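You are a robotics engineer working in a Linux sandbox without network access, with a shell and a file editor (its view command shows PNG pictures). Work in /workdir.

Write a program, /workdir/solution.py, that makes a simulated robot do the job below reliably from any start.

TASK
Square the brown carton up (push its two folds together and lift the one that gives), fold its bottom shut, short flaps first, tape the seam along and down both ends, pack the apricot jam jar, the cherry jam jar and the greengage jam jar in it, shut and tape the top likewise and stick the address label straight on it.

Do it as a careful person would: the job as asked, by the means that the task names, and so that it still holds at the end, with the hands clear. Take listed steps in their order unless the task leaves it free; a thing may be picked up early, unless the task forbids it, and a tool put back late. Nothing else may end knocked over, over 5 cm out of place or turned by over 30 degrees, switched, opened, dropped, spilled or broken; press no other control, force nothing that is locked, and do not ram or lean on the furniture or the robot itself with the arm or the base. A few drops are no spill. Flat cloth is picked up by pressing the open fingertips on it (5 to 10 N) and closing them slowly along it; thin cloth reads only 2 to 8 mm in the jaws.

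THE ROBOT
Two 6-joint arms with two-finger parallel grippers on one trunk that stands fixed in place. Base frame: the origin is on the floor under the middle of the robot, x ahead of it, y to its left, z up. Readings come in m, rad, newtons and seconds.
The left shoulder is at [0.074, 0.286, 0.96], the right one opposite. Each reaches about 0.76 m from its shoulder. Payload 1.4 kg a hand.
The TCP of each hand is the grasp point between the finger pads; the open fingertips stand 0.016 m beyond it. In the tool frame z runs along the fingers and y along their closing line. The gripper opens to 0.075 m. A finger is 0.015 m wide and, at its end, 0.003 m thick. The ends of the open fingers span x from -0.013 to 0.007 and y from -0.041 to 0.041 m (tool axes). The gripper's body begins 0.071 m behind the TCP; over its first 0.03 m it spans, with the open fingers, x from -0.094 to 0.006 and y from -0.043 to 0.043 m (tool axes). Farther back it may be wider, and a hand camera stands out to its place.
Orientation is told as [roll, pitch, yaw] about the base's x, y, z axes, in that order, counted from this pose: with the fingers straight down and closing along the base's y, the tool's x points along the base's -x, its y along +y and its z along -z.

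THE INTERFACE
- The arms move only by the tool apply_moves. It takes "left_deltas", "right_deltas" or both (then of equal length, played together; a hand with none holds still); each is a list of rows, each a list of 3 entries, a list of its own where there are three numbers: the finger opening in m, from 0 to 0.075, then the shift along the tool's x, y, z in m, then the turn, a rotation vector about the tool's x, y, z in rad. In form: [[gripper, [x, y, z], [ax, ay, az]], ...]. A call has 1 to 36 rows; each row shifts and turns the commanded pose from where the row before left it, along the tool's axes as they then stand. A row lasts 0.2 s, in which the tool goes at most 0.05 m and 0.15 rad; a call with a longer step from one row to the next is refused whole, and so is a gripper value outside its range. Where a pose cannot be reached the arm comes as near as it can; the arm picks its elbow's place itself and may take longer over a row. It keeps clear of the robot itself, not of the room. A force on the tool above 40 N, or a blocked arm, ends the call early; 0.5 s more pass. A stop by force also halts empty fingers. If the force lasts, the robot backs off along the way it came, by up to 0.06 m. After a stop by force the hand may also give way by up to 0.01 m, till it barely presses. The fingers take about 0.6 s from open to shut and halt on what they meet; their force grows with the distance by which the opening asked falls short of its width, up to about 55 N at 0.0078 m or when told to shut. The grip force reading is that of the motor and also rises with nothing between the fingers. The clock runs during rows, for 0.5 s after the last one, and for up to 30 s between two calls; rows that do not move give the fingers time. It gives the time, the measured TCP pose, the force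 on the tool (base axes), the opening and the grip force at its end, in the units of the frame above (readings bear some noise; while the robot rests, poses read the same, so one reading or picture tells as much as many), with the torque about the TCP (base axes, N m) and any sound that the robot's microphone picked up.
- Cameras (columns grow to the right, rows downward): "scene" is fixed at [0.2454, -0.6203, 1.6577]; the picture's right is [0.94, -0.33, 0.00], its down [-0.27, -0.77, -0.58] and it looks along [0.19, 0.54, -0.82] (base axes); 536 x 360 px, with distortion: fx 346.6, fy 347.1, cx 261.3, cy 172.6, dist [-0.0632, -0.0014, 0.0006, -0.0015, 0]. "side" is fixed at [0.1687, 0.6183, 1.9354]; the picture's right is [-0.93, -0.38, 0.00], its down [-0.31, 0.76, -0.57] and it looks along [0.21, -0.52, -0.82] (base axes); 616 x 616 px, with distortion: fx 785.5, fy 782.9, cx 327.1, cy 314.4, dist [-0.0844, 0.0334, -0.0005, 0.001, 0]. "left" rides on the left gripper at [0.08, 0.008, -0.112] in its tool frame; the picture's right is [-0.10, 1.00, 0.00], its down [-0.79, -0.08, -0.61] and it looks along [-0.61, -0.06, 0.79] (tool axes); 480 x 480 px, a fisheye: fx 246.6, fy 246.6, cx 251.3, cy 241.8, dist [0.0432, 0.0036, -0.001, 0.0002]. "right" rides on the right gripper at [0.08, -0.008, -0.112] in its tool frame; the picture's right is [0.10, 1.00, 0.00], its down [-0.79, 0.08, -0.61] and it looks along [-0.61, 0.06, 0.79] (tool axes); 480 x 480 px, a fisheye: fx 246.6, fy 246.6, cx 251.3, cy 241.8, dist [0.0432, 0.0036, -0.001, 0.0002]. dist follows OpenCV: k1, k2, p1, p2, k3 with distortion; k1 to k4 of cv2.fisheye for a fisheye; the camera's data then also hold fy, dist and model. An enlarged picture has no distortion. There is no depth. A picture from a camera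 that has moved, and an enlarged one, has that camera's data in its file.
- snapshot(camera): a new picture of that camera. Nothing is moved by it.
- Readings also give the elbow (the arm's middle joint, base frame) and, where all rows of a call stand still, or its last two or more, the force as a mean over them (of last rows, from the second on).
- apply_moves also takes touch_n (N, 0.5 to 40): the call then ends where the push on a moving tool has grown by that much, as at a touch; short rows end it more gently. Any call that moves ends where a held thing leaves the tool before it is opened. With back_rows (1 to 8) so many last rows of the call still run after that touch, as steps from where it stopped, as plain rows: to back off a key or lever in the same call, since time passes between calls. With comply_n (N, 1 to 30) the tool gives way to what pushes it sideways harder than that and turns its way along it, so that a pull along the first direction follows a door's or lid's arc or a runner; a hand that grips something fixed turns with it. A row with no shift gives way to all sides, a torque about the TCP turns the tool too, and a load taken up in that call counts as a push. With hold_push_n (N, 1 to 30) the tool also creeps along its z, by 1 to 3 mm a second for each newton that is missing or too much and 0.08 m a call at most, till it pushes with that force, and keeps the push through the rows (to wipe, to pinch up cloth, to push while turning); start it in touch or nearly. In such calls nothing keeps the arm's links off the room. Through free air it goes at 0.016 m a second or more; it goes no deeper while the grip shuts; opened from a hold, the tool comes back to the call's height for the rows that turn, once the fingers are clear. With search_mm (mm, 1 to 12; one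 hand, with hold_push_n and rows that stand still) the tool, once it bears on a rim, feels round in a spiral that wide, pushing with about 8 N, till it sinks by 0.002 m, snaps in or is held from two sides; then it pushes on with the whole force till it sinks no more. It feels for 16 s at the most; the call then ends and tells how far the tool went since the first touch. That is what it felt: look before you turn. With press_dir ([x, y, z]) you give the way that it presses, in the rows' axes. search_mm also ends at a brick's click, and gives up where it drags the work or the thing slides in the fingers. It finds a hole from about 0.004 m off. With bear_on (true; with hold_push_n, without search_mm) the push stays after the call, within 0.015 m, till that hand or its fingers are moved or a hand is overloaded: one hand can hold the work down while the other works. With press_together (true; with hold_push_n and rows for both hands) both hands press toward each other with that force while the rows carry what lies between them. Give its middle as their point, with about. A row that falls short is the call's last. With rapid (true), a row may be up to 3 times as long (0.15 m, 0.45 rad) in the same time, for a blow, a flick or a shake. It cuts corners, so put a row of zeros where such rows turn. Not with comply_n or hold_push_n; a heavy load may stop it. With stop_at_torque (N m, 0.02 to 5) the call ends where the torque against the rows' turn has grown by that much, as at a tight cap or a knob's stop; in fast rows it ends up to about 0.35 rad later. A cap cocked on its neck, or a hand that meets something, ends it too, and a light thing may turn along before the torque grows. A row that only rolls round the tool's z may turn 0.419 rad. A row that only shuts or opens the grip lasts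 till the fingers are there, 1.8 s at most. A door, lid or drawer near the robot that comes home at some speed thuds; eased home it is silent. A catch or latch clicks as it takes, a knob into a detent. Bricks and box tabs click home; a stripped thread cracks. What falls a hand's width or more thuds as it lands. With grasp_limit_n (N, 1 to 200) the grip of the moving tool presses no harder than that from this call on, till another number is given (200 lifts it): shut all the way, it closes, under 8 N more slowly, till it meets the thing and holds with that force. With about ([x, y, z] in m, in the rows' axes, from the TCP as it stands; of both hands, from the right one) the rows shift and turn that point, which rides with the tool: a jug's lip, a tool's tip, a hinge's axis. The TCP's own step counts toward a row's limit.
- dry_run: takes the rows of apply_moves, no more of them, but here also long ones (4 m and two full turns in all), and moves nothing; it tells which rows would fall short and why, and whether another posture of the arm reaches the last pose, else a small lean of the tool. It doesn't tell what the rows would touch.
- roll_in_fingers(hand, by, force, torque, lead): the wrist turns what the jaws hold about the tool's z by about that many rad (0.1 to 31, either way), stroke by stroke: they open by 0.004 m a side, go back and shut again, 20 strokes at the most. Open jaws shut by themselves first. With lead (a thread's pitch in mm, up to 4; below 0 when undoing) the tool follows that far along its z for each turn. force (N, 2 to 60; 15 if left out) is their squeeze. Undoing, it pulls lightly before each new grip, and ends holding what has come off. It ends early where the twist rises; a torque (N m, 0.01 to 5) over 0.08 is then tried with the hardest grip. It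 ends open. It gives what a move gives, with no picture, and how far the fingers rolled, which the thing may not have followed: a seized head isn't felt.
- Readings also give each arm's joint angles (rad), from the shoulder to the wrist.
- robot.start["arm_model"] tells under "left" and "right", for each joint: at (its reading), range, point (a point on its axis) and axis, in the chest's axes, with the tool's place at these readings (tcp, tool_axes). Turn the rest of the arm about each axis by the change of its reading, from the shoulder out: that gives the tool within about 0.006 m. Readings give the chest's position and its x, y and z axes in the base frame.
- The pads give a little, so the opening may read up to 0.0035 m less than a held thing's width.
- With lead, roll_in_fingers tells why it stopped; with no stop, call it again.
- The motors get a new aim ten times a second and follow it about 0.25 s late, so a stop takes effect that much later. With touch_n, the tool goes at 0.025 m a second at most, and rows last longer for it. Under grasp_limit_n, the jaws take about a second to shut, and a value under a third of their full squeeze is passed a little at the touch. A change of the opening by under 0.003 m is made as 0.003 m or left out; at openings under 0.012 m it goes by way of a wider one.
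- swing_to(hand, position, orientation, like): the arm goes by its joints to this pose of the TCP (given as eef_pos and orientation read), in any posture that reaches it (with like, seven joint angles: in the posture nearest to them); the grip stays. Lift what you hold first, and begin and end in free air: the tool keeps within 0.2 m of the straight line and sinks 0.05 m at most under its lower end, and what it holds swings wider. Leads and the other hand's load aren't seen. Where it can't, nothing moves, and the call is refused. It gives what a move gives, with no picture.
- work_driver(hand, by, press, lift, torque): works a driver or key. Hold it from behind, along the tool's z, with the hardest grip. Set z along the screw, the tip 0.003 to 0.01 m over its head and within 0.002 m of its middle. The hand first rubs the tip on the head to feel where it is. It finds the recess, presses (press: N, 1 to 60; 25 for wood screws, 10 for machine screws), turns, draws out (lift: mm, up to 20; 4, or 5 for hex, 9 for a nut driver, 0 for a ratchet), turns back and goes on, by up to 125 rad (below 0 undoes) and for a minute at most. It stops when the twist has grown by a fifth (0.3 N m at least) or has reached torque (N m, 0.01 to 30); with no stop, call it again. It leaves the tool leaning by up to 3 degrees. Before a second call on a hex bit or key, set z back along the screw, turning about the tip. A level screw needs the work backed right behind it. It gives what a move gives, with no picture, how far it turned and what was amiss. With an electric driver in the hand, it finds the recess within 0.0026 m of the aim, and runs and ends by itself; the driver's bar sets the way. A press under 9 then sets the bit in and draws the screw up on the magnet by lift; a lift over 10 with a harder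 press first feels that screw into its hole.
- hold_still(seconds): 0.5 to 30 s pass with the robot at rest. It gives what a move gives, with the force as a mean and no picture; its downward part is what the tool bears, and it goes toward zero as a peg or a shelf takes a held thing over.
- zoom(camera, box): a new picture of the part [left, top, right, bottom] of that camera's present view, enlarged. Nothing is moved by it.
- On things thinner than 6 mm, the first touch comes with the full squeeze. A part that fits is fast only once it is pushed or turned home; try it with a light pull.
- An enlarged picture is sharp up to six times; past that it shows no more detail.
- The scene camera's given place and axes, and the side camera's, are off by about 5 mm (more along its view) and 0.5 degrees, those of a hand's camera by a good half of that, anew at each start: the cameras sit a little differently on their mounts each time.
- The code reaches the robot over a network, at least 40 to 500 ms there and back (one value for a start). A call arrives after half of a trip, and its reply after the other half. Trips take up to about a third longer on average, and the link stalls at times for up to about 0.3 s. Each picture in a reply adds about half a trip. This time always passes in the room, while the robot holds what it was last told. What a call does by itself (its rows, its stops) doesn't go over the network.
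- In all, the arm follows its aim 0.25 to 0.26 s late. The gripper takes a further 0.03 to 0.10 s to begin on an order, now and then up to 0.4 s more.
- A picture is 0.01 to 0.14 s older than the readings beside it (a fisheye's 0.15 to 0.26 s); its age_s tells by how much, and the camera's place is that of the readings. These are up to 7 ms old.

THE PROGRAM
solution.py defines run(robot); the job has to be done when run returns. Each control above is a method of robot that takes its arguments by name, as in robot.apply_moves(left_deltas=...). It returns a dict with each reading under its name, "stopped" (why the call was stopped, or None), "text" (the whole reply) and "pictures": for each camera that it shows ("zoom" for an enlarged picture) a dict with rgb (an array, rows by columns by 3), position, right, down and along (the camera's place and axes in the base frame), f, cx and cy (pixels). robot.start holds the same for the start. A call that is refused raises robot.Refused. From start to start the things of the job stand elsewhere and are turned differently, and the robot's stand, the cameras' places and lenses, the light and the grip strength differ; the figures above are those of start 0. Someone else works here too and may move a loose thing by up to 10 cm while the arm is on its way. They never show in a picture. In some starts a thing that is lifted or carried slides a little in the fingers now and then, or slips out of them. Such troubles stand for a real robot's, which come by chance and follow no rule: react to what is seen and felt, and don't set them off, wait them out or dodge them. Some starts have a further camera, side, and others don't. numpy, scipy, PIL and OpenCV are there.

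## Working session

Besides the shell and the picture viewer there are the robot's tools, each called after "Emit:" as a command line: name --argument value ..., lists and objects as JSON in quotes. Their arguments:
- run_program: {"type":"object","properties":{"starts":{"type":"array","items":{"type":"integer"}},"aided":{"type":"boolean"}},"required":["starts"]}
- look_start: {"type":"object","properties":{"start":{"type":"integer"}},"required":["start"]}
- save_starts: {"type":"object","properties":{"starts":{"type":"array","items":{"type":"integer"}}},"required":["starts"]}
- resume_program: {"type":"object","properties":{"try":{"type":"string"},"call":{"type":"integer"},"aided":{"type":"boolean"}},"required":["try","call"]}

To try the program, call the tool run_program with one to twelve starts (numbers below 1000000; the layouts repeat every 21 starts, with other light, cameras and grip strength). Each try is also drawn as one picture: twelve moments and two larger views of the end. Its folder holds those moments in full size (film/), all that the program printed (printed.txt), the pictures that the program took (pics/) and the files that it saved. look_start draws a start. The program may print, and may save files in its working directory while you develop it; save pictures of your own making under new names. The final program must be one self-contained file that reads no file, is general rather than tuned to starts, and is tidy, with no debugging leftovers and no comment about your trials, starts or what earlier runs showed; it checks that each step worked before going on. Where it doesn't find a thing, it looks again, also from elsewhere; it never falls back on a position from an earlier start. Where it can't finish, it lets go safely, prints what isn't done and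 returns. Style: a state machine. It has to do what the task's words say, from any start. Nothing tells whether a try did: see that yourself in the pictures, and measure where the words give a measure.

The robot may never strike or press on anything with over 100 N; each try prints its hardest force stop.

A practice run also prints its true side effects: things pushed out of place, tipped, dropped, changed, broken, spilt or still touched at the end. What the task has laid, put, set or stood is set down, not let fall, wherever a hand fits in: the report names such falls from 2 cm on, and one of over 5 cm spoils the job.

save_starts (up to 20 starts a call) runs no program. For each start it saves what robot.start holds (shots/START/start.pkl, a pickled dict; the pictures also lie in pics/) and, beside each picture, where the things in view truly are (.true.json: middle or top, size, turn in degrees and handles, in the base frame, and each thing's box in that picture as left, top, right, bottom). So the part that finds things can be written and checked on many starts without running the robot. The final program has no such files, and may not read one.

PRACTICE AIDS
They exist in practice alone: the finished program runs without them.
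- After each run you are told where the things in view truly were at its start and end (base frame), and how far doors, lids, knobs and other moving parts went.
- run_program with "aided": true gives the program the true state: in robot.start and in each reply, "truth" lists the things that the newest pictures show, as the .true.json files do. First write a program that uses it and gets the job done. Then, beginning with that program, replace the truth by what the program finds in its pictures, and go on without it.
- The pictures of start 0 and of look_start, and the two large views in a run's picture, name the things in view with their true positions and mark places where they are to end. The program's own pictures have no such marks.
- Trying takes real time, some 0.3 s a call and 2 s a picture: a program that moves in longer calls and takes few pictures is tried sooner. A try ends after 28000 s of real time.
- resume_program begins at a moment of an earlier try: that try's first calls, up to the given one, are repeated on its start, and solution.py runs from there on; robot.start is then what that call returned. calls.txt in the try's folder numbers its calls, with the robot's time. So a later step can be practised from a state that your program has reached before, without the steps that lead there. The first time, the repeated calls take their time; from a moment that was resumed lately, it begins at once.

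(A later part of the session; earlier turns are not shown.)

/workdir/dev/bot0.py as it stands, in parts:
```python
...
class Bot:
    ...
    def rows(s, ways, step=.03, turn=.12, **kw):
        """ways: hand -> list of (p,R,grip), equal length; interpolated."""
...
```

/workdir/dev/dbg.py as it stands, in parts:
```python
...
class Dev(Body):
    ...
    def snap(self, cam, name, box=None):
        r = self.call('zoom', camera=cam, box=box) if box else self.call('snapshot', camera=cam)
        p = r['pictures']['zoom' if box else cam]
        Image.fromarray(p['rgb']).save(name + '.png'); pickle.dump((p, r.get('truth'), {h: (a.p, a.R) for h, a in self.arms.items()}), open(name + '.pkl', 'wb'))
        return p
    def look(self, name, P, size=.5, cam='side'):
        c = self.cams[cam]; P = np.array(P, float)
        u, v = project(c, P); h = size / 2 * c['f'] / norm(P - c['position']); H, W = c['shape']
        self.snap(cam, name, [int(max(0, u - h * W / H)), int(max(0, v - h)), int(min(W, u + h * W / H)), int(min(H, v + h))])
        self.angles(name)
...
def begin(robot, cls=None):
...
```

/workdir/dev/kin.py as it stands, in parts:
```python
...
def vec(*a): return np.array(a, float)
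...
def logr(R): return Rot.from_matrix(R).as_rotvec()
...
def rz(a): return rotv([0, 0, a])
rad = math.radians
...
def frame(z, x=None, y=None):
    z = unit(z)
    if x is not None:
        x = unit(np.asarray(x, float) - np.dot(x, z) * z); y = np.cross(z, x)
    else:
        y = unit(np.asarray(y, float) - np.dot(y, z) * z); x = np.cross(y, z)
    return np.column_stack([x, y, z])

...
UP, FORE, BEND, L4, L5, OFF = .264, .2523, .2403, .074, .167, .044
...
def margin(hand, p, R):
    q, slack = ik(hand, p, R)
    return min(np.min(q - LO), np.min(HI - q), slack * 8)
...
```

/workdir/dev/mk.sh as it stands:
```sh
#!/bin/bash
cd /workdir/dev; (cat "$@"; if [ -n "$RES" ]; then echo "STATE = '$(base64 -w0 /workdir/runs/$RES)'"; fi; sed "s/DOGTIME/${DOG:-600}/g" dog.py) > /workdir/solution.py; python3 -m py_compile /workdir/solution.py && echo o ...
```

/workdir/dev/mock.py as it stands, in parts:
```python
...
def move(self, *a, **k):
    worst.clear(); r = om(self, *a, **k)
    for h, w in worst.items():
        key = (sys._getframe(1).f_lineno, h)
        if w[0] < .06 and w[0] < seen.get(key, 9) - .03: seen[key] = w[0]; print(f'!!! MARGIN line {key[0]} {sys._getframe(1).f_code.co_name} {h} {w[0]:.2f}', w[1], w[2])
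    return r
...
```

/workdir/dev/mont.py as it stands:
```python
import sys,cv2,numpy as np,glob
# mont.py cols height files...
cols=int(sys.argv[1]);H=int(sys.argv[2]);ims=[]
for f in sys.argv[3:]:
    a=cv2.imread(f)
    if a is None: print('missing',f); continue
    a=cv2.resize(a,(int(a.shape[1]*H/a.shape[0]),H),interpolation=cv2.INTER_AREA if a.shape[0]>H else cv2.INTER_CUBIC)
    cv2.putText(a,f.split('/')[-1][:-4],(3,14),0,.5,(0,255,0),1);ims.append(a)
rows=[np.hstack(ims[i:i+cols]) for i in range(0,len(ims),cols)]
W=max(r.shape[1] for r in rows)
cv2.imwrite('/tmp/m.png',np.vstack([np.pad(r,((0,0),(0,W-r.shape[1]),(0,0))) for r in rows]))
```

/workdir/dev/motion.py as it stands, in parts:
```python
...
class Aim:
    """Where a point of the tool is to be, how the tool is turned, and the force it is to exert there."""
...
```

Emit:
resume_program --try "042_start0" --call 76 --aided true

```text
start 0: the program ran to its end; ended at 157 s after 15 calls; force stops 0; side effects: parcel front bottom is still touched; parcel back bottom is still touched; picture: runs/057_start0/film.png
truly, at the start (base frame, m): brown carton middle [0.526, 0.044, 0.742], turned -85.0 degrees; apricot jam jar middle [0.411, -0.336, 0.782], turned -78.0 degrees; brown carton inside top [0.484, 0.04, 0.819], turned -85.0 degrees; cherry jam jar middle [0.433, -0.443, 0.782], turned -78.0 degrees; greengage jam jar middle [0.505, -0.372, 0.782], turned -78.0 degrees; address label middle [0.41, 0.26, 0.815], turned -100.0 degrees; brown carton left bottom flap middle [0.441, 0.066, 0.749], turned to 0.0 degrees (shut 90.0, open 0.0); brown carton front bottom flap middle [0.44, 0.036, 0.742], turned to 0.0 degrees (shut 90.0, open 0.0); label feeder middle [0.436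, 0.255, 0.777], turned -100.0 degrees; jam board middle [0.461, -0.381, 0.746], turned -78.0 degrees; brown carton back bottom flap middle [0.454, -0.113, 0.751], turned to 0.0 degrees (shut 90.0, open 0.0); brown carton left wall middle [0.523, 0.074, 0.749], turned to 2.0 degrees (shut 90.0, open 0.0); brown carton right bottom flap middle [0.46, -0.143, 0.744], turned to -0.0 degrees (shut 90.0, open 0.0); brown carton back wall middle [0.54, -0.106, 0.751], turned to 178.0 degrees (shut 90.0, open 0.0); brown carton left top flap middle [0.605, 0.081, 0.749], turned to 0.0 degrees (shut 90.0, open 0.0); brown carton front top flap middle [0.612, 0.052, 0.742], turned to 0.0 degrees (shut 90.0, open 0.0)
truly, at the end (base frame, m): brown carton middle [0.407, -0.02, 0.864], turned -86.0 degrees; apricot jam jar middle [0.411, -0.336, 0.782], turned -78.0 degrees; brown carton inside top [0.483, -0.015, 0.907], turned -86.0 degrees; cherry jam jar middle [0.433, -0.443, 0.782], turned -78.0 degrees; greengage jam jar middle [0.505, -0.372, 0.782], turned -78.0 degrees; address label middle [0.41, 0.26, 0.815], turned -100.0 degrees; brown carton front bottom flap middle [0.409, -0.02, 0.95], turned to 4.4 degrees (shut 90.0, open 0.0); brown carton back bottom flap middle [0.556, -0.01, 0.952], turned to 5.2 degrees (shut 90.0, open 0.0); brown carton right bottom flap middle [0.488, -0.089, 0.93], turned to 57.2 degrees (shut 90.0, open 0.0); brown carton back wall middle [0.561, -0.01, 0.866], turned to 89.8 degrees (shut 90.0, open 0.0); brown carton left bottom flap middle [0.479, 0.058, 0.927], turned to 62.6 degrees (shut 90.0, open 0.0); brown carton right wall middle [0.491, -0.122, 0.865], turned to 90.2 degrees (shut 90.0, open 0.0); brown carton left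 wall middle [0.477, 0.092, 0.865], turned to 90.1 degrees (shut 90.0, open 0.0); brown carton front top flap middle [0.405, -0.02, 0.778], turned to -4.9 degrees (shut 90.0, open 0.0); brown carton back top flap middle [0.561, -0.01, 0.78], turned to 0.7 degrees (shut 90.0, open 0.0); brown carton right top flap middle [0.492, -0.122, 0.783], turned to -0.5 degrees (shut 90.0, open 0.0)
truly, parts that move: brown carton left bottom flap turns from 90 (shut) to 0 (open) degrees: 0 at the start, 0 to 107.3 on the way, 62.6 at the end; brown carton front bottom flap turns from 90 (shut) to 0 (open) degrees: 0 at the start, -1.5 to 4.5 on the way, 4.4 at the end; brown carton back bottom flap turns from 90 (shut) to 0 (open) degrees: 0 at the start, -1.5 to 5.2 on the way, 5.2 at the end; brown carton left wall turns from 90 (shut) to 0 (open) degrees: 2 at the start, 2 to 90.1 on the way, 90.1 at the end; brown carton right bottom flap turns from 90 (shut) to 0 (open) degrees: -0 at the start, -0 to 98.9 on the way, 57.2 at the end; brown carton back wall turns from 90 (shut) to 0 (open) degrees: 178 at the start, 89.8 to 178 on the way, 89.8 at the end; brown carton left top flap turns from 90 (shut) to 0 (open) degrees: 0 at the start, -0.6 to 0 on the way, -0.6 at the end; brown carton front top flap turns from 90 (shut) to 0 (open) degrees: 0 at the start, -4.9 to 1.4 on the way, -4.9 at the end
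[ 0.4716 -0.0179  0.74  ] [ 0.1564 -0.9877  0.    ] 87.2
 A bbf=-1.4 bw=91.8 fbf=-1.4 ftf=0.0 lbf=107.3 ltf=-0.6 lw=88.2 rbf=98.9 rtf=-0.5 rw=88.2 [0.401, -0.03, 0.864] -81.0 90
free A bbf=-1.4 bw=92.2 fbf=-1.4 ftf=0.9 lbf=62.7 ltf=-0.6 lw=87.8 rbf=57.2 rtf=-0.5 rw=87.8 [0.4, -0.03, 0.864] -81.0 90
a0 A bbf=0.4 btf=0.2 bw=92.8 fbf=-1.3 ftf=1.4 lbf=62.6 lw=87.2 rbf=57.1 rtf=-0.5 rw=87.2 [0.393, -0.023, 0.865] -81.0 90
== mark  call 81 t=None
4 l p [ 0.403 -0.034  0.972] err [ 4. -0.  2.] deg [-0.1 -0.3  0.9] F [-4.   1.3 -1.6] w 0.0351 m 0.65
 A bbf=5.1 btf=0.1 bw=89.9 fbf=3.6 ftf=1.4 lbf=62.6 lw=90.1 rbf=57.1 rtf=-0.5 rw=90.1 [0.397, -0.023, 0.864] -84.0 90
12 l p [ 0.406 -0.032  0.972] err [-1.  0.  2.] deg [0.1 0.3 0.2] F [-8.7  0.8  0.6] w 0.0354 m 0.61
 A bbf=5.2 btf=0.2 bw=89.8 fbf=4.4 ftf=1.3 lbf=62.5 lw=90.1 rbf=57.1 rtf=-0.5 rw=90.2 [0.397, -0.023, 0.864] -84.0 90
20 l p [ 0.407 -0.032  0.972] err [-7. -1.  3.] deg [ 0.3  1.7 -0.2] F [-11.5   1.7   3.7] w 0.0357 m 0.59
 A bbf=5.2 btf=0.6 bw=89.9 fbf=4.5 ftf=0.8 lbf=62.5 lw=90.1 rbf=57.1 rtf=-0.5 rw=90.1 [0.398, -0.022, 0.864] -84.0 90
a20 A bbf=5.2 btf=0.6 bw=89.9 fbf=4.5 ftf=0.8 lbf=62.5 lw=90.1 rbf=57.1 rtf=-0.5 rw=90.1 [0.398, -0.022, 0.864] -84.0 90
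30 l p [ 0.408 -0.032  0.969] err [-16.  -2.   4.] deg [-0.   2.8 -1.1] F [-12.6   0.9   5.7] w 0.0357 m 0.56
 A bbf=5.2 btf=0.7 bw=89.9 fbf=4.5 ftf=0.7 lbf=62.5 lw=90.1 rbf=57.1 rtf=-0.5 rw=90.1 [0.398, -0.022, 0.864] -84.0 90
45 l p [ 0.41  -0.033  0.952] err [-27.  -6.  -6.] deg [-0.1  5.7 -1.8] F [-12.3  -0.7   5.4] w 0.0357 m 0.53
 A bbf=5.2 btf=0.7 bw=89.9 fbf=4.5 ftf=-1.1 lbf=62.5 lw=90.1 rbf=57.2 rtf=-0.5 rw=90.1 [0.402, -0.022, 0.864] -85.0 90
a45 A bbf=5.2 btf=0.7 bw=89.9 fbf=4.5 ftf=-1.1 lbf=62.5 lw=90.1 rbf=57.2 rtf=-0.5 rw=90.1 [0.402, -0.022, 0.864] -85.0 90
60 l p [ 0.41  -0.033  0.933] err [-37.  -8. -14.] deg [ 0.4  8.1 -2.4] F [-10.7   0.    4.2] w 0.0357 m 0.53
 A bbf=5.2 btf=0.7 bw=89.8 fbf=4.4 ftf=-3.6 lbf=62.5 lw=90.1 rbf=57.2 rtf=-0.5 rw=90.2 [0.405, -0.022, 0.864] -86.0 89
75 l p [ 0.41  -0.029  0.919] err [-44.  -4. -14.] deg [ 1.2  9.3 -2.6] F [-8.2 -3.  13. ] w 0.0354 m 0.55
 A bbf=5.2 btf=0.7 bw=89.8 fbf=4.4 ftf=-4.9 lbf=62.6 lw=90.1 rbf=57.2 rtf=-0.5 rw=90.2 [0.407, -0.02, 0.864] -86.0 89
a75 A bbf=5.2 btf=0.7 bw=89.8 fbf=4.4 ftf=-4.9 lbf=62.6 lw=90.1 rbf=57.2 rtf=-0.5 rw=90.2 [0.407, -0.02, 0.864] -86.0 89
wall 50 s
```

```bash
cd /workdir/runs/057_start0; python3 ../../dev/mont.py 4 380 a0.png a20.png a45.png a75.png
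```

```text
(no output)
```

View /tmp/m.png

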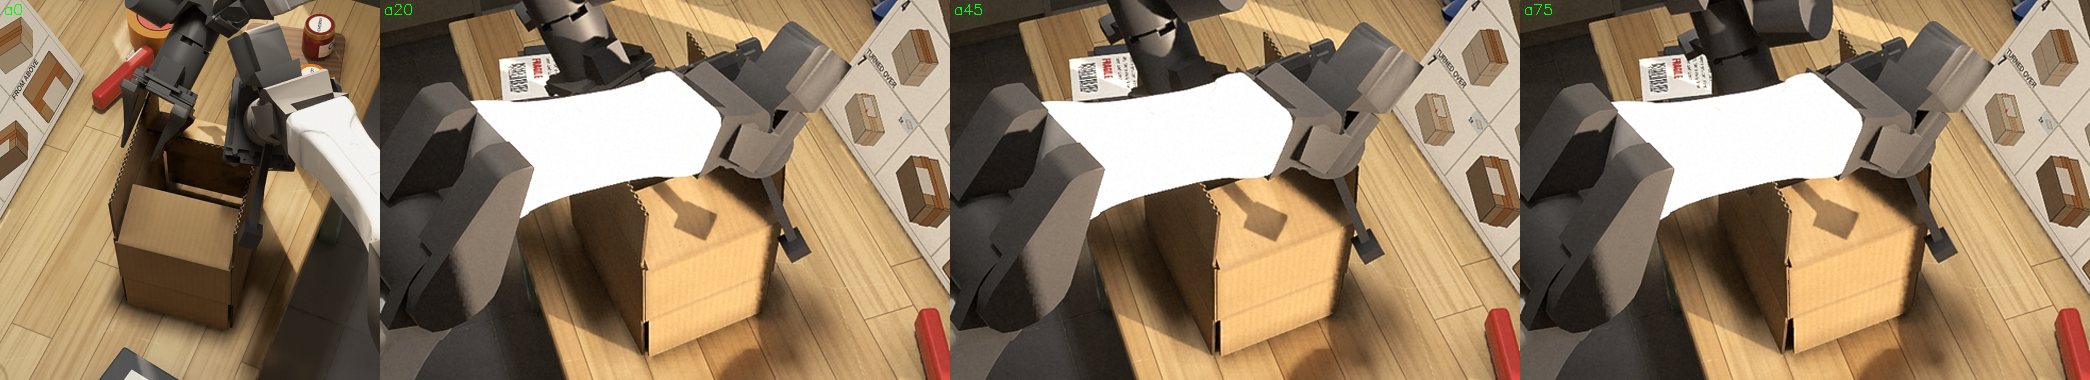

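```bash
cd /workdir/dev
cat > e1.py <<'E'
def run(robot):
    b = begin(robot)
    print(b.T['address label'], b.T['label feeder'])
    L = vec(*b.T['address label']['centre'])
    b.move(left=Aim(vec(.30, .52, .86), frame(vec(.55, -.7, -.45), x=Z), .06, by_joints=True)); b.snap('left', 'a0')
    b.look('a1', L, .2); b.look('a2', L, .2, 'scene')
    b.look('a3', vec(.8, -.0, .85), .35); b.look('a4', vec(.8, -.05, .85), .45, 'scene')
    b.move(left=Aim(vec(.32, .50, .80), frame(vec(.5, -.85, -.15), x=Z), .06)); b.snap('left', 'a5')
    for h, p, R in [('right', (x, y, z), frame(rz(rad(az)) @ X, x=-Z)) for az in (70,) for z in (1.0, .93) for x in (.26, .22, .18) for y in (.08, .02)]:
        a = b.arms[h]; p = vec(*p); R = R @ rz(-rad(50))
        way = [(vec(.42, -.05, 1.05), R), (p, R)]; rows = []; p0, R0 = a.sent
        for p1, R1 in way: rows.append([.05, (R0.T @ (p1 - p0)).tolist(), logr(R0.T @ R1).tolist()]); p0, R0 = p1, R1
        print(p, np.round(p - OFF*R[:, 0] - L5*R[:, 2], 3), '%.2f' % margin(h, p, R), robot.dry_run(right_deltas=rows)['text'][:200].replace('\n', ' | '))
E
DOG=400 ./mk.sh kin.py motion.py dbg.py e1.py; timeout 60 python3 mock.py | tail -16
```

```text
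ok
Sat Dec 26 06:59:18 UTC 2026
{'name': 'address label', 'centre': [0.41, 0.26, 0.815], 'size': [0.076, 0.114, 0.0], 'yaw': -100.0, 'tilt': 0, 'foot_top_z': [0.814, 0.816], 'box': [360, 193, 423, 258]} {'name': 'label feeder', 'centre': [0.436, 0.255, 0.777], 'size': [0.12, 0.118, 0.075], 'yaw': -100.0, 'tilt': 0, 'foot_top_z': [0.74, 0.815], 'box': [336, 190, 423, 271]}
!!! MARGIN line 322 run left -0.30 [-1.11  1.49  1.12  1.84  0.6   0.23] [0.32 0.5  0.8 ]
[0.26 0.08 1.  ] [ 0.171 -0.065  1.028] 0.38 clock
[0.26 0.02 1.  ] [ 0.171 -0.125  1.028] 0.19 clock
[0.22 0.08 1.  ] [ 0.131 -0.065  1.028] 0.32 clock
[0.22 0.02 1.  ] [ 0.131 -0.125  1.028] 0.13 clock
[0.18 0.08 1.  ] [ 0.091 -0.065  1.028] 0.29 clock
[0.18 0.02 1.  ] [ 0.091 -0.125  1.028] 0.09 clock
[0.26 0.08 0.93] [ 0.171 -0.065  0.958] -0.03 clock
[0.26 0.02 0.93] [ 0.171 -0.125  0.958] -0.17 clock
[0.22 0.08 0.93] [ 0.131 -0.065  0.958] -0.07 clock
[0.22 0.02 0.93] [ 0.131 -0.125  0.958] -0.23 clock
[0.18 0.08 0.93] [ 0.091 -0.065  0.958] -0.09 clock
[0.18 0.02 0.93] [ 0.091 -0.125  0.958] -0.28 clock
wall 1 s
sim time 6.4
```

```bash
cd /workdir; ls; ls dev
```

```text
__pycache__
dev
pics
runs
shots
solution.py
start0
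bot0.py
dbg.py
dog.py
e1.py
e2.py
e_door.py
e_gun.py
e_long.py
e_over.py
e_pinhook.py
e_short.py
e_stand.py
e_wedge.py
kin.py
mk.sh
mock.py
mont.py
motion.py
off.py
reg.py
```

```bash
cd /workdir/dev; cat kin.py motion.py
```

```text
import math, time
import numpy as np
import cv2
from scipy.spatial.transform import Rotation as Rot

def vec(*a): return np.array(a, float)
def unit(v):
    v = np.asarray(v, float); return v / (np.linalg.norm(v) + 1e-12)
def norm(v): return float(np.linalg.norm(v))
def rotv(v): return Rot.from_rotvec(v).as_matrix()
def logr(R): return Rot.from_matrix(R).as_rotvec()
def rx(a): return rotv([a, 0, 0])
def ry(a): return rotv([0, a, 0])
def rz(a): return rotv([0, 0, a])
rad = math.radians
deg = math.degrees
X, Y, Z = np.eye(3)
DOWN = np.diag([-1., 1, -1])
def from_rpy(o): return Rot.from_euler('xyz', o).as_matrix() @ DOWN
def to_rpy(R): return Rot.from_matrix(R @ DOWN).as_euler('xyz')
def frame(z, x=None, y=None):
    z = unit(z)
    if x is not None:
        x = unit(np.asarray(x, float) - np.dot(x, z) * z); y = np.cross(z, x)
    else:
        y = unit(np.asarray(y, float) - np.dot(y, z) * z); x = np.cross(y, z)
    return np.column_stack([x, y, z])

BASE = {'left': vec(.06, .3, .96), 'right': vec(.06, -.3, .96)}
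LO = vec(-2.58, -1.535, .035, -1.535, .035, -2.059)
HI = vec(3.01, 2.059, 3.054, 1.535, 3.106, 2.059)
UP, FORE, BEND, L4, L5, OFF = .264, .2523, .2403, .074, .167, .044
def ik(hand, p, R):
    sg = 1 if hand == 'right' else -1
    w = p - OFF * R[:, 0] - L5 * R[:, 2] - BASE[hand]
    az = math.atan2(w[1], w[0])
    f, l = vec(math.cos(az), math.sin(az), 0), vec(-math.sin(az), math.cos(az), 0)
    z = R[:, 2]
    pitch = math.atan2(z @ f, z[2]) % (2 * math.pi)
    side = math.asin(np.clip(z @ l, -1, 1))
    a5 = -math.cos(pitch) * f + math.sin(pitch) * Z
    roll = math.atan2(np.cross(-a5, R[:, 0]) @ z, -a5 @ R[:, 0])
    r, h = w @ f - .02 - L4 * math.sin(pitch), w[2] - L4 * math.cos(pitch)
    d = math.hypot(r, h)
    c = (d * d - UP * UP - FORE * FORE) / (2 * UP * FORE)
    e = math.acos(np.clip(c, -1, 1))
    q2 = math.atan2(r, h) - math.atan2(FORE * math.sin(e), UP + FORE * math.cos(e))
    q3 = e + BEND
    q = vec(sg * az, q2, q3, pitch - q2 - q3, math.pi / 2 - sg * side, sg * roll)
    return q, UP + FORE - d
def margin(hand, p, R):
    q, slack = ik(hand, p, R)
    return min(np.min(q - LO), np.min(HI - q), slack * 8)
def fk(hand, q):
    sg = 1 if hand == 'right' else -1
    az = sg * q[0]
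    f, l = vec(math.cos(az), math.sin(az), 0), vec(-math.sin(az), math.cos(az), 0)
    d = lambda a: math.sin(a) * f + math.cos(a) * Z
    sh = BASE[hand] + .02 * f
    el = sh + UP * d(q[1]); j4 = el + FORE * d(q[1] + q[2] - BEND)
    pitch = q[1] + q[2] + q[3]
    w = j4 + L4 * d(pitch)
    side = -sg * (q[4] - math.pi / 2)
    z = math.cos(side) * d(pitch) + math.sin(side) * l
    a5 = -math.cos(pitch) * f + math.sin(pitch) * Z
    R = frame(z, x=rotv(z * sg * q[5]) @ -a5)
    return w + L5 * z + OFF * R[:, 0], R, [sh, el, j4, w]
def jacobian(hand, q, point):
    """How a point that rides with the tool moves with each joint."""
    p, R, _ = fk(hand, q)
    local = R.T @ (point - p)
    cols = []
    for e in np.eye(6) * 1e-4:
        p2, R2, _ = fk(hand, q + e)
        cols.append((p2 + R2 @ local - point) / 1e-4)
    return np.column_stack(cols)
def project(cam, P):
    P = np.asarray(P, float); d = P - cam['position']
    x, y, z = d @ cam['right'], d @ cam['down'], d @ cam['along']
    k = cam.get('dist')
    if cam.get('model') == 'fisheye':
        r = np.hypot(x, y) + 1e-12; t = np.arctan2(r, z); t2 = t * t
        s = t * (1 + t2 * (k[0] + t2 * (k[1] + t2 * (k[2] + t2 * k[3])))) / r
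        u, v = x * s, y * s
    else:
        u, v = x / z, y / z
        if k is not None:
            r2 = u * u + v * v; s = 1 + r2 * (k[0] + r2 * (k[1] + r2 * k[4]))
            u, v = u * s + 2 * k[2] * u * v + k[3] * (r2 + 2 * u * u), v * s + k[2] * (r2 + 2 * v * v) + 2 * k[3] * u * v
    return np.stack([cam['cx'] + cam['f'] * u, cam['cy'] + cam.get('fy', cam['f']) * v], -1)

HANDS = ('left', 'right')
DEAD_BAND = vec(.007, .021, .017, .018, .017, .014)
SAG = vec(0, 0, .003, 0, 0, 0)
STIFFNESS = vec(80, 80, 80, 10, 10, 10)
MOST_LEAD = .098
TIP = vec(-.003, 0, .016)
NONE = np.zeros(3)


class Aim:
    """Where a point of the tool is to be, how the tool is turned, and the force it is to exert there."""
    def __init__(self, p, R, grip=None, force=NONE, point=NONE, by_joints=False):
        self.p, self.R, self.grip = np.array(p, float), R, grip
        self.force, self.point, self.by_joints = np.array(force, float), np.array(point, float), by_joints

    @property
    def tcp(self):
        return self.p - self.R @ self.point

    def at(self, point):
        return self.tcp + self.R @ point

    def but(self, shift=NONE, **changes):
        fields = dict(p=self.p, R=self.R, grip=self.grip, force=self.force, point=self.point)
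        if 'point' in changes:
            fields['p'] = self.at(changes['point'])
        fields.update(changes)
        fields['p'] = fields['p'] + shift
        return Aim(**fields)

    def toward(self, other, t, hand):
        force = self.force + (other.force - self.force) * t
        grip = self.grip if other.grip is None else other.grip
        if other.by_joints:
            q0, q1 = ik(hand, self.tcp, self.R)[0], ik(hand, other.tcp, other.R)[0]
            p, R, _ = fk(hand, q0 + (q1 - q0) * t)
            return Aim(p + R @ other.point, R, grip, force, other.point)
        p0 = self.at(other.point)
        return Aim(p0 + (other.p - p0) * t, self.R @ rotv(logr(self.R.T @ other.R) * t), grip, force, other.point)


class Arm:
    """Turns aims into commands that make up for the joints' friction and softness."""
    def __init__(self, hand, reading):
        self.hand = hand
        self.read(reading)
        self.aim = Aim(self.p, self.R, min(self.width, .075))
        self.sent = (self.p, self.R)
        self.q_aim = self.q
        self.lag, self.trim = np.zeros(6), np.zeros(6)
        self.load = None

    def read(self, reading):
        self.p, self.R = vec(*reading[self.hand + '_eef_pos']), from_rpy(reading[self.hand + '_orientation'])
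        self.force, self.width = vec(*reading[self.hand + '_contact_force']), reading[self.hand + '_grip_width']
        self.q = ik(self.hand, self.p, self.R)[0]

    def at(self, point):
        return self.p + self.R @ point

    def command(self, aim):
        q = ik(self.hand, aim.tcp, aim.R)[0]
        self.lag = np.clip(self.lag + (q - self.q_aim) / .003, -1, 1)
        self.aim, self.q_aim = aim, q
        torque = np.zeros(6)
        if aim.force.any():
            torque += jacobian(self.hand, q, aim.p).T @ aim.force
        if self.load is not None:
            weight, centre = self.load
            torque += jacobian(self.hand, q, aim.at(centre)).T @ (Z * weight)
        lead = DEAD_BAND * self.lag - SAG + self.trim + torque / STIFFNESS
        lead *= min(1, MOST_LEAD / (norm(fk(self.hand, q + lead)[0] - aim.tcp) + 1e-6))
        return fk(self.hand, np.clip(q + lead, SEND_LO, SEND_HI))[:2]

    def row_to(self, pose, grip):
        (p0, R0), self.sent = self.sent, pose
        return [float(np.clip(grip, 0, .075)), (R0.T @ (pose[0] - p0)).tolist(), logr(R0.T @ pose[1]).tolist()]

    def rebase(self, poses, why):
        """After a stop the command is the measured pose, or lies on the path as far along as the tool got."""
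        best = None
        if 'measured' in why:
            best, poses = (0, (self.p, self.R)), []
        for (p0, R0), (p1, R1) in zip(poses, poses[1:]):
            for t in np.linspace(0, 1, 11):
                p, R = p0 + (p1 - p0) * t, R0 @ rotv(logr(R0.T @ R1) * t)
                miss = norm(p - self.p) + .1 * norm(logr(R.T @ self.R))
                if best is None or miss < best[0]:
                    best = miss, (p, R)
        self.sent = best[1]
        self.aim, self.q_aim = Aim(self.p, self.R, self.aim.grip), self.q


SEND_LO, SEND_HI = LO + vec(.01, .01, .3, .008, .01, .01), HI - .008


class Body:
    """Both arms."""
    def __init__(self, robot):
        self.robot = robot
        self.arms = {hand: Arm(hand, robot.start) for hand in HANDS}
        self.left, self.right = self.arms['left'], self.arms['right']
        self.heard = ''

    def call(self, name, **args):
        reply = getattr(self.robot, name)(**args)
        if 'left_eef_pos' in reply:
            for arm in self.arms.values():
                arm.read(reply)
        return reply

    def move(self, speed=.18, rest=0, options=None, **ways):
        """Plays lists of aims, both hands in step; tells why the robot stopped, if it did."""
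        ways = {hand: [way] if isinstance(way, Aim) else list(way) for hand, way in ways.items() if way is not None}
        count = max(len(way) for way in ways.values())
        knots = {hand: [self.arms[hand].aim] for hand in ways}
        lengths = []
        for k in range(count):
            length = 0.
            for hand, way in ways.items():
                a = knots[hand][-1]
                goal = way[min(k, len(way) - 1)]
                b = goal.but(grip=a.grip if goal.grip is None else goal.grip, by_joints=goal.by_joints)
                knots[hand].append(b)
                middle = a.toward(b, .5, hand)
                length = max(length, norm(middle.tcp - a.tcp) + norm(b.tcp - middle.tcp), norm(logr(a.R.T @ b.R)) / 3.3,
                             norm(b.force - a.force) / 300, .02 * speed if b.grip != a.grip else 0)
            lengths.append(max(length, 1e-4))
        marks = np.concatenate([[0], np.cumsum(lengths)])
        rows = max(1, math.ceil(marks[-1] / (.2 * speed) + .7))
        pace = np.minimum(1, .55 * np.minimum(np.arange(1, rows + 1), np.arange(rows, 0, -1) * .8))
        poses = {hand: [self.arms[hand].sent] for hand in ways}
        grips = {hand: [] for hand in ways}
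        for s in list(np.cumsum(pace) / pace.sum() * marks[-1]) + [marks[-1]] * rest:
            k = min(int(np.searchsorted(marks, s - 1e-9)), count) - 1
            t = min(1., (s - marks[k]) / lengths[k])
            aims = {hand: knots[hand][k].toward(knots[hand][k + 1], t, hand) for hand in ways}
            new = {hand: self.arms[hand].command(aims[hand]) for hand in ways}
            old = {hand: poses[hand][-1] for hand in ways}
            parts = max(1, *(math.ceil(max(norm(new[h][0] - old[h][0]) / .0495, norm(logr(old[h][1].T @ new[h][1])) / .149)) for h in ways))
            for hand in ways:
                (p0, R0), (p1, R1) = old[hand], new[hand]
                for i in range(1, parts + 1):
                    poses[hand].append((p0 + (p1 - p0) * i / parts, R0 @ rotv(logr(R0.T @ R1) * i / parts)))
                    grips[hand].append(aims[hand].grip)
        total = len(next(iter(grips.values())))
        size = math.ceil(total / math.ceil(total / 36))
        for first in range(0, total, size):
            args = {hand + '_deltas': [self.arms[hand].row_to(pose, grip) for pose, grip in
                                       zip(poses[hand][first + 1:first + size + 1], grips[hand][first:])] for hand in ways}
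            reply = self.call('apply_moves', **args, **(options or {}))
            if reply['stopped']:
                for hand in HANDS if 'measured' in reply['stopped'] else ways:
                    self.arms[hand].rebase(poses.get(hand, [])[first:first + size + 1], reply['stopped'])
                return reply['stopped']
        return None

    def settle(self, *hands, tries=2, within=.002):
        """Trims the commands until the hands, in free air, read as aimed."""
        for _ in range(tries):
            off = [self.arms[hand] for hand in hands
                   if norm(self.arms[hand].at(self.arms[hand].aim.point) - self.arms[hand].aim.p) > within
                   or norm(logr(self.arms[hand].R.T @ self.arms[hand].aim.R)) > 6 * within]
            if not off:
                return
            for arm in off:
                error = arm.q_aim - arm.q
                big = np.abs(error) > .003
                turned = big & (error * arm.lag < 0)
                arm.trim += np.where(big & (turned | (np.abs(arm.lag) > .9)), .8 * error, 0)
                arm.lag = np.where(big, np.sign(error), arm.lag)
            self.move(rest=1, **{arm.hand: arm.aim for arm in off})
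```

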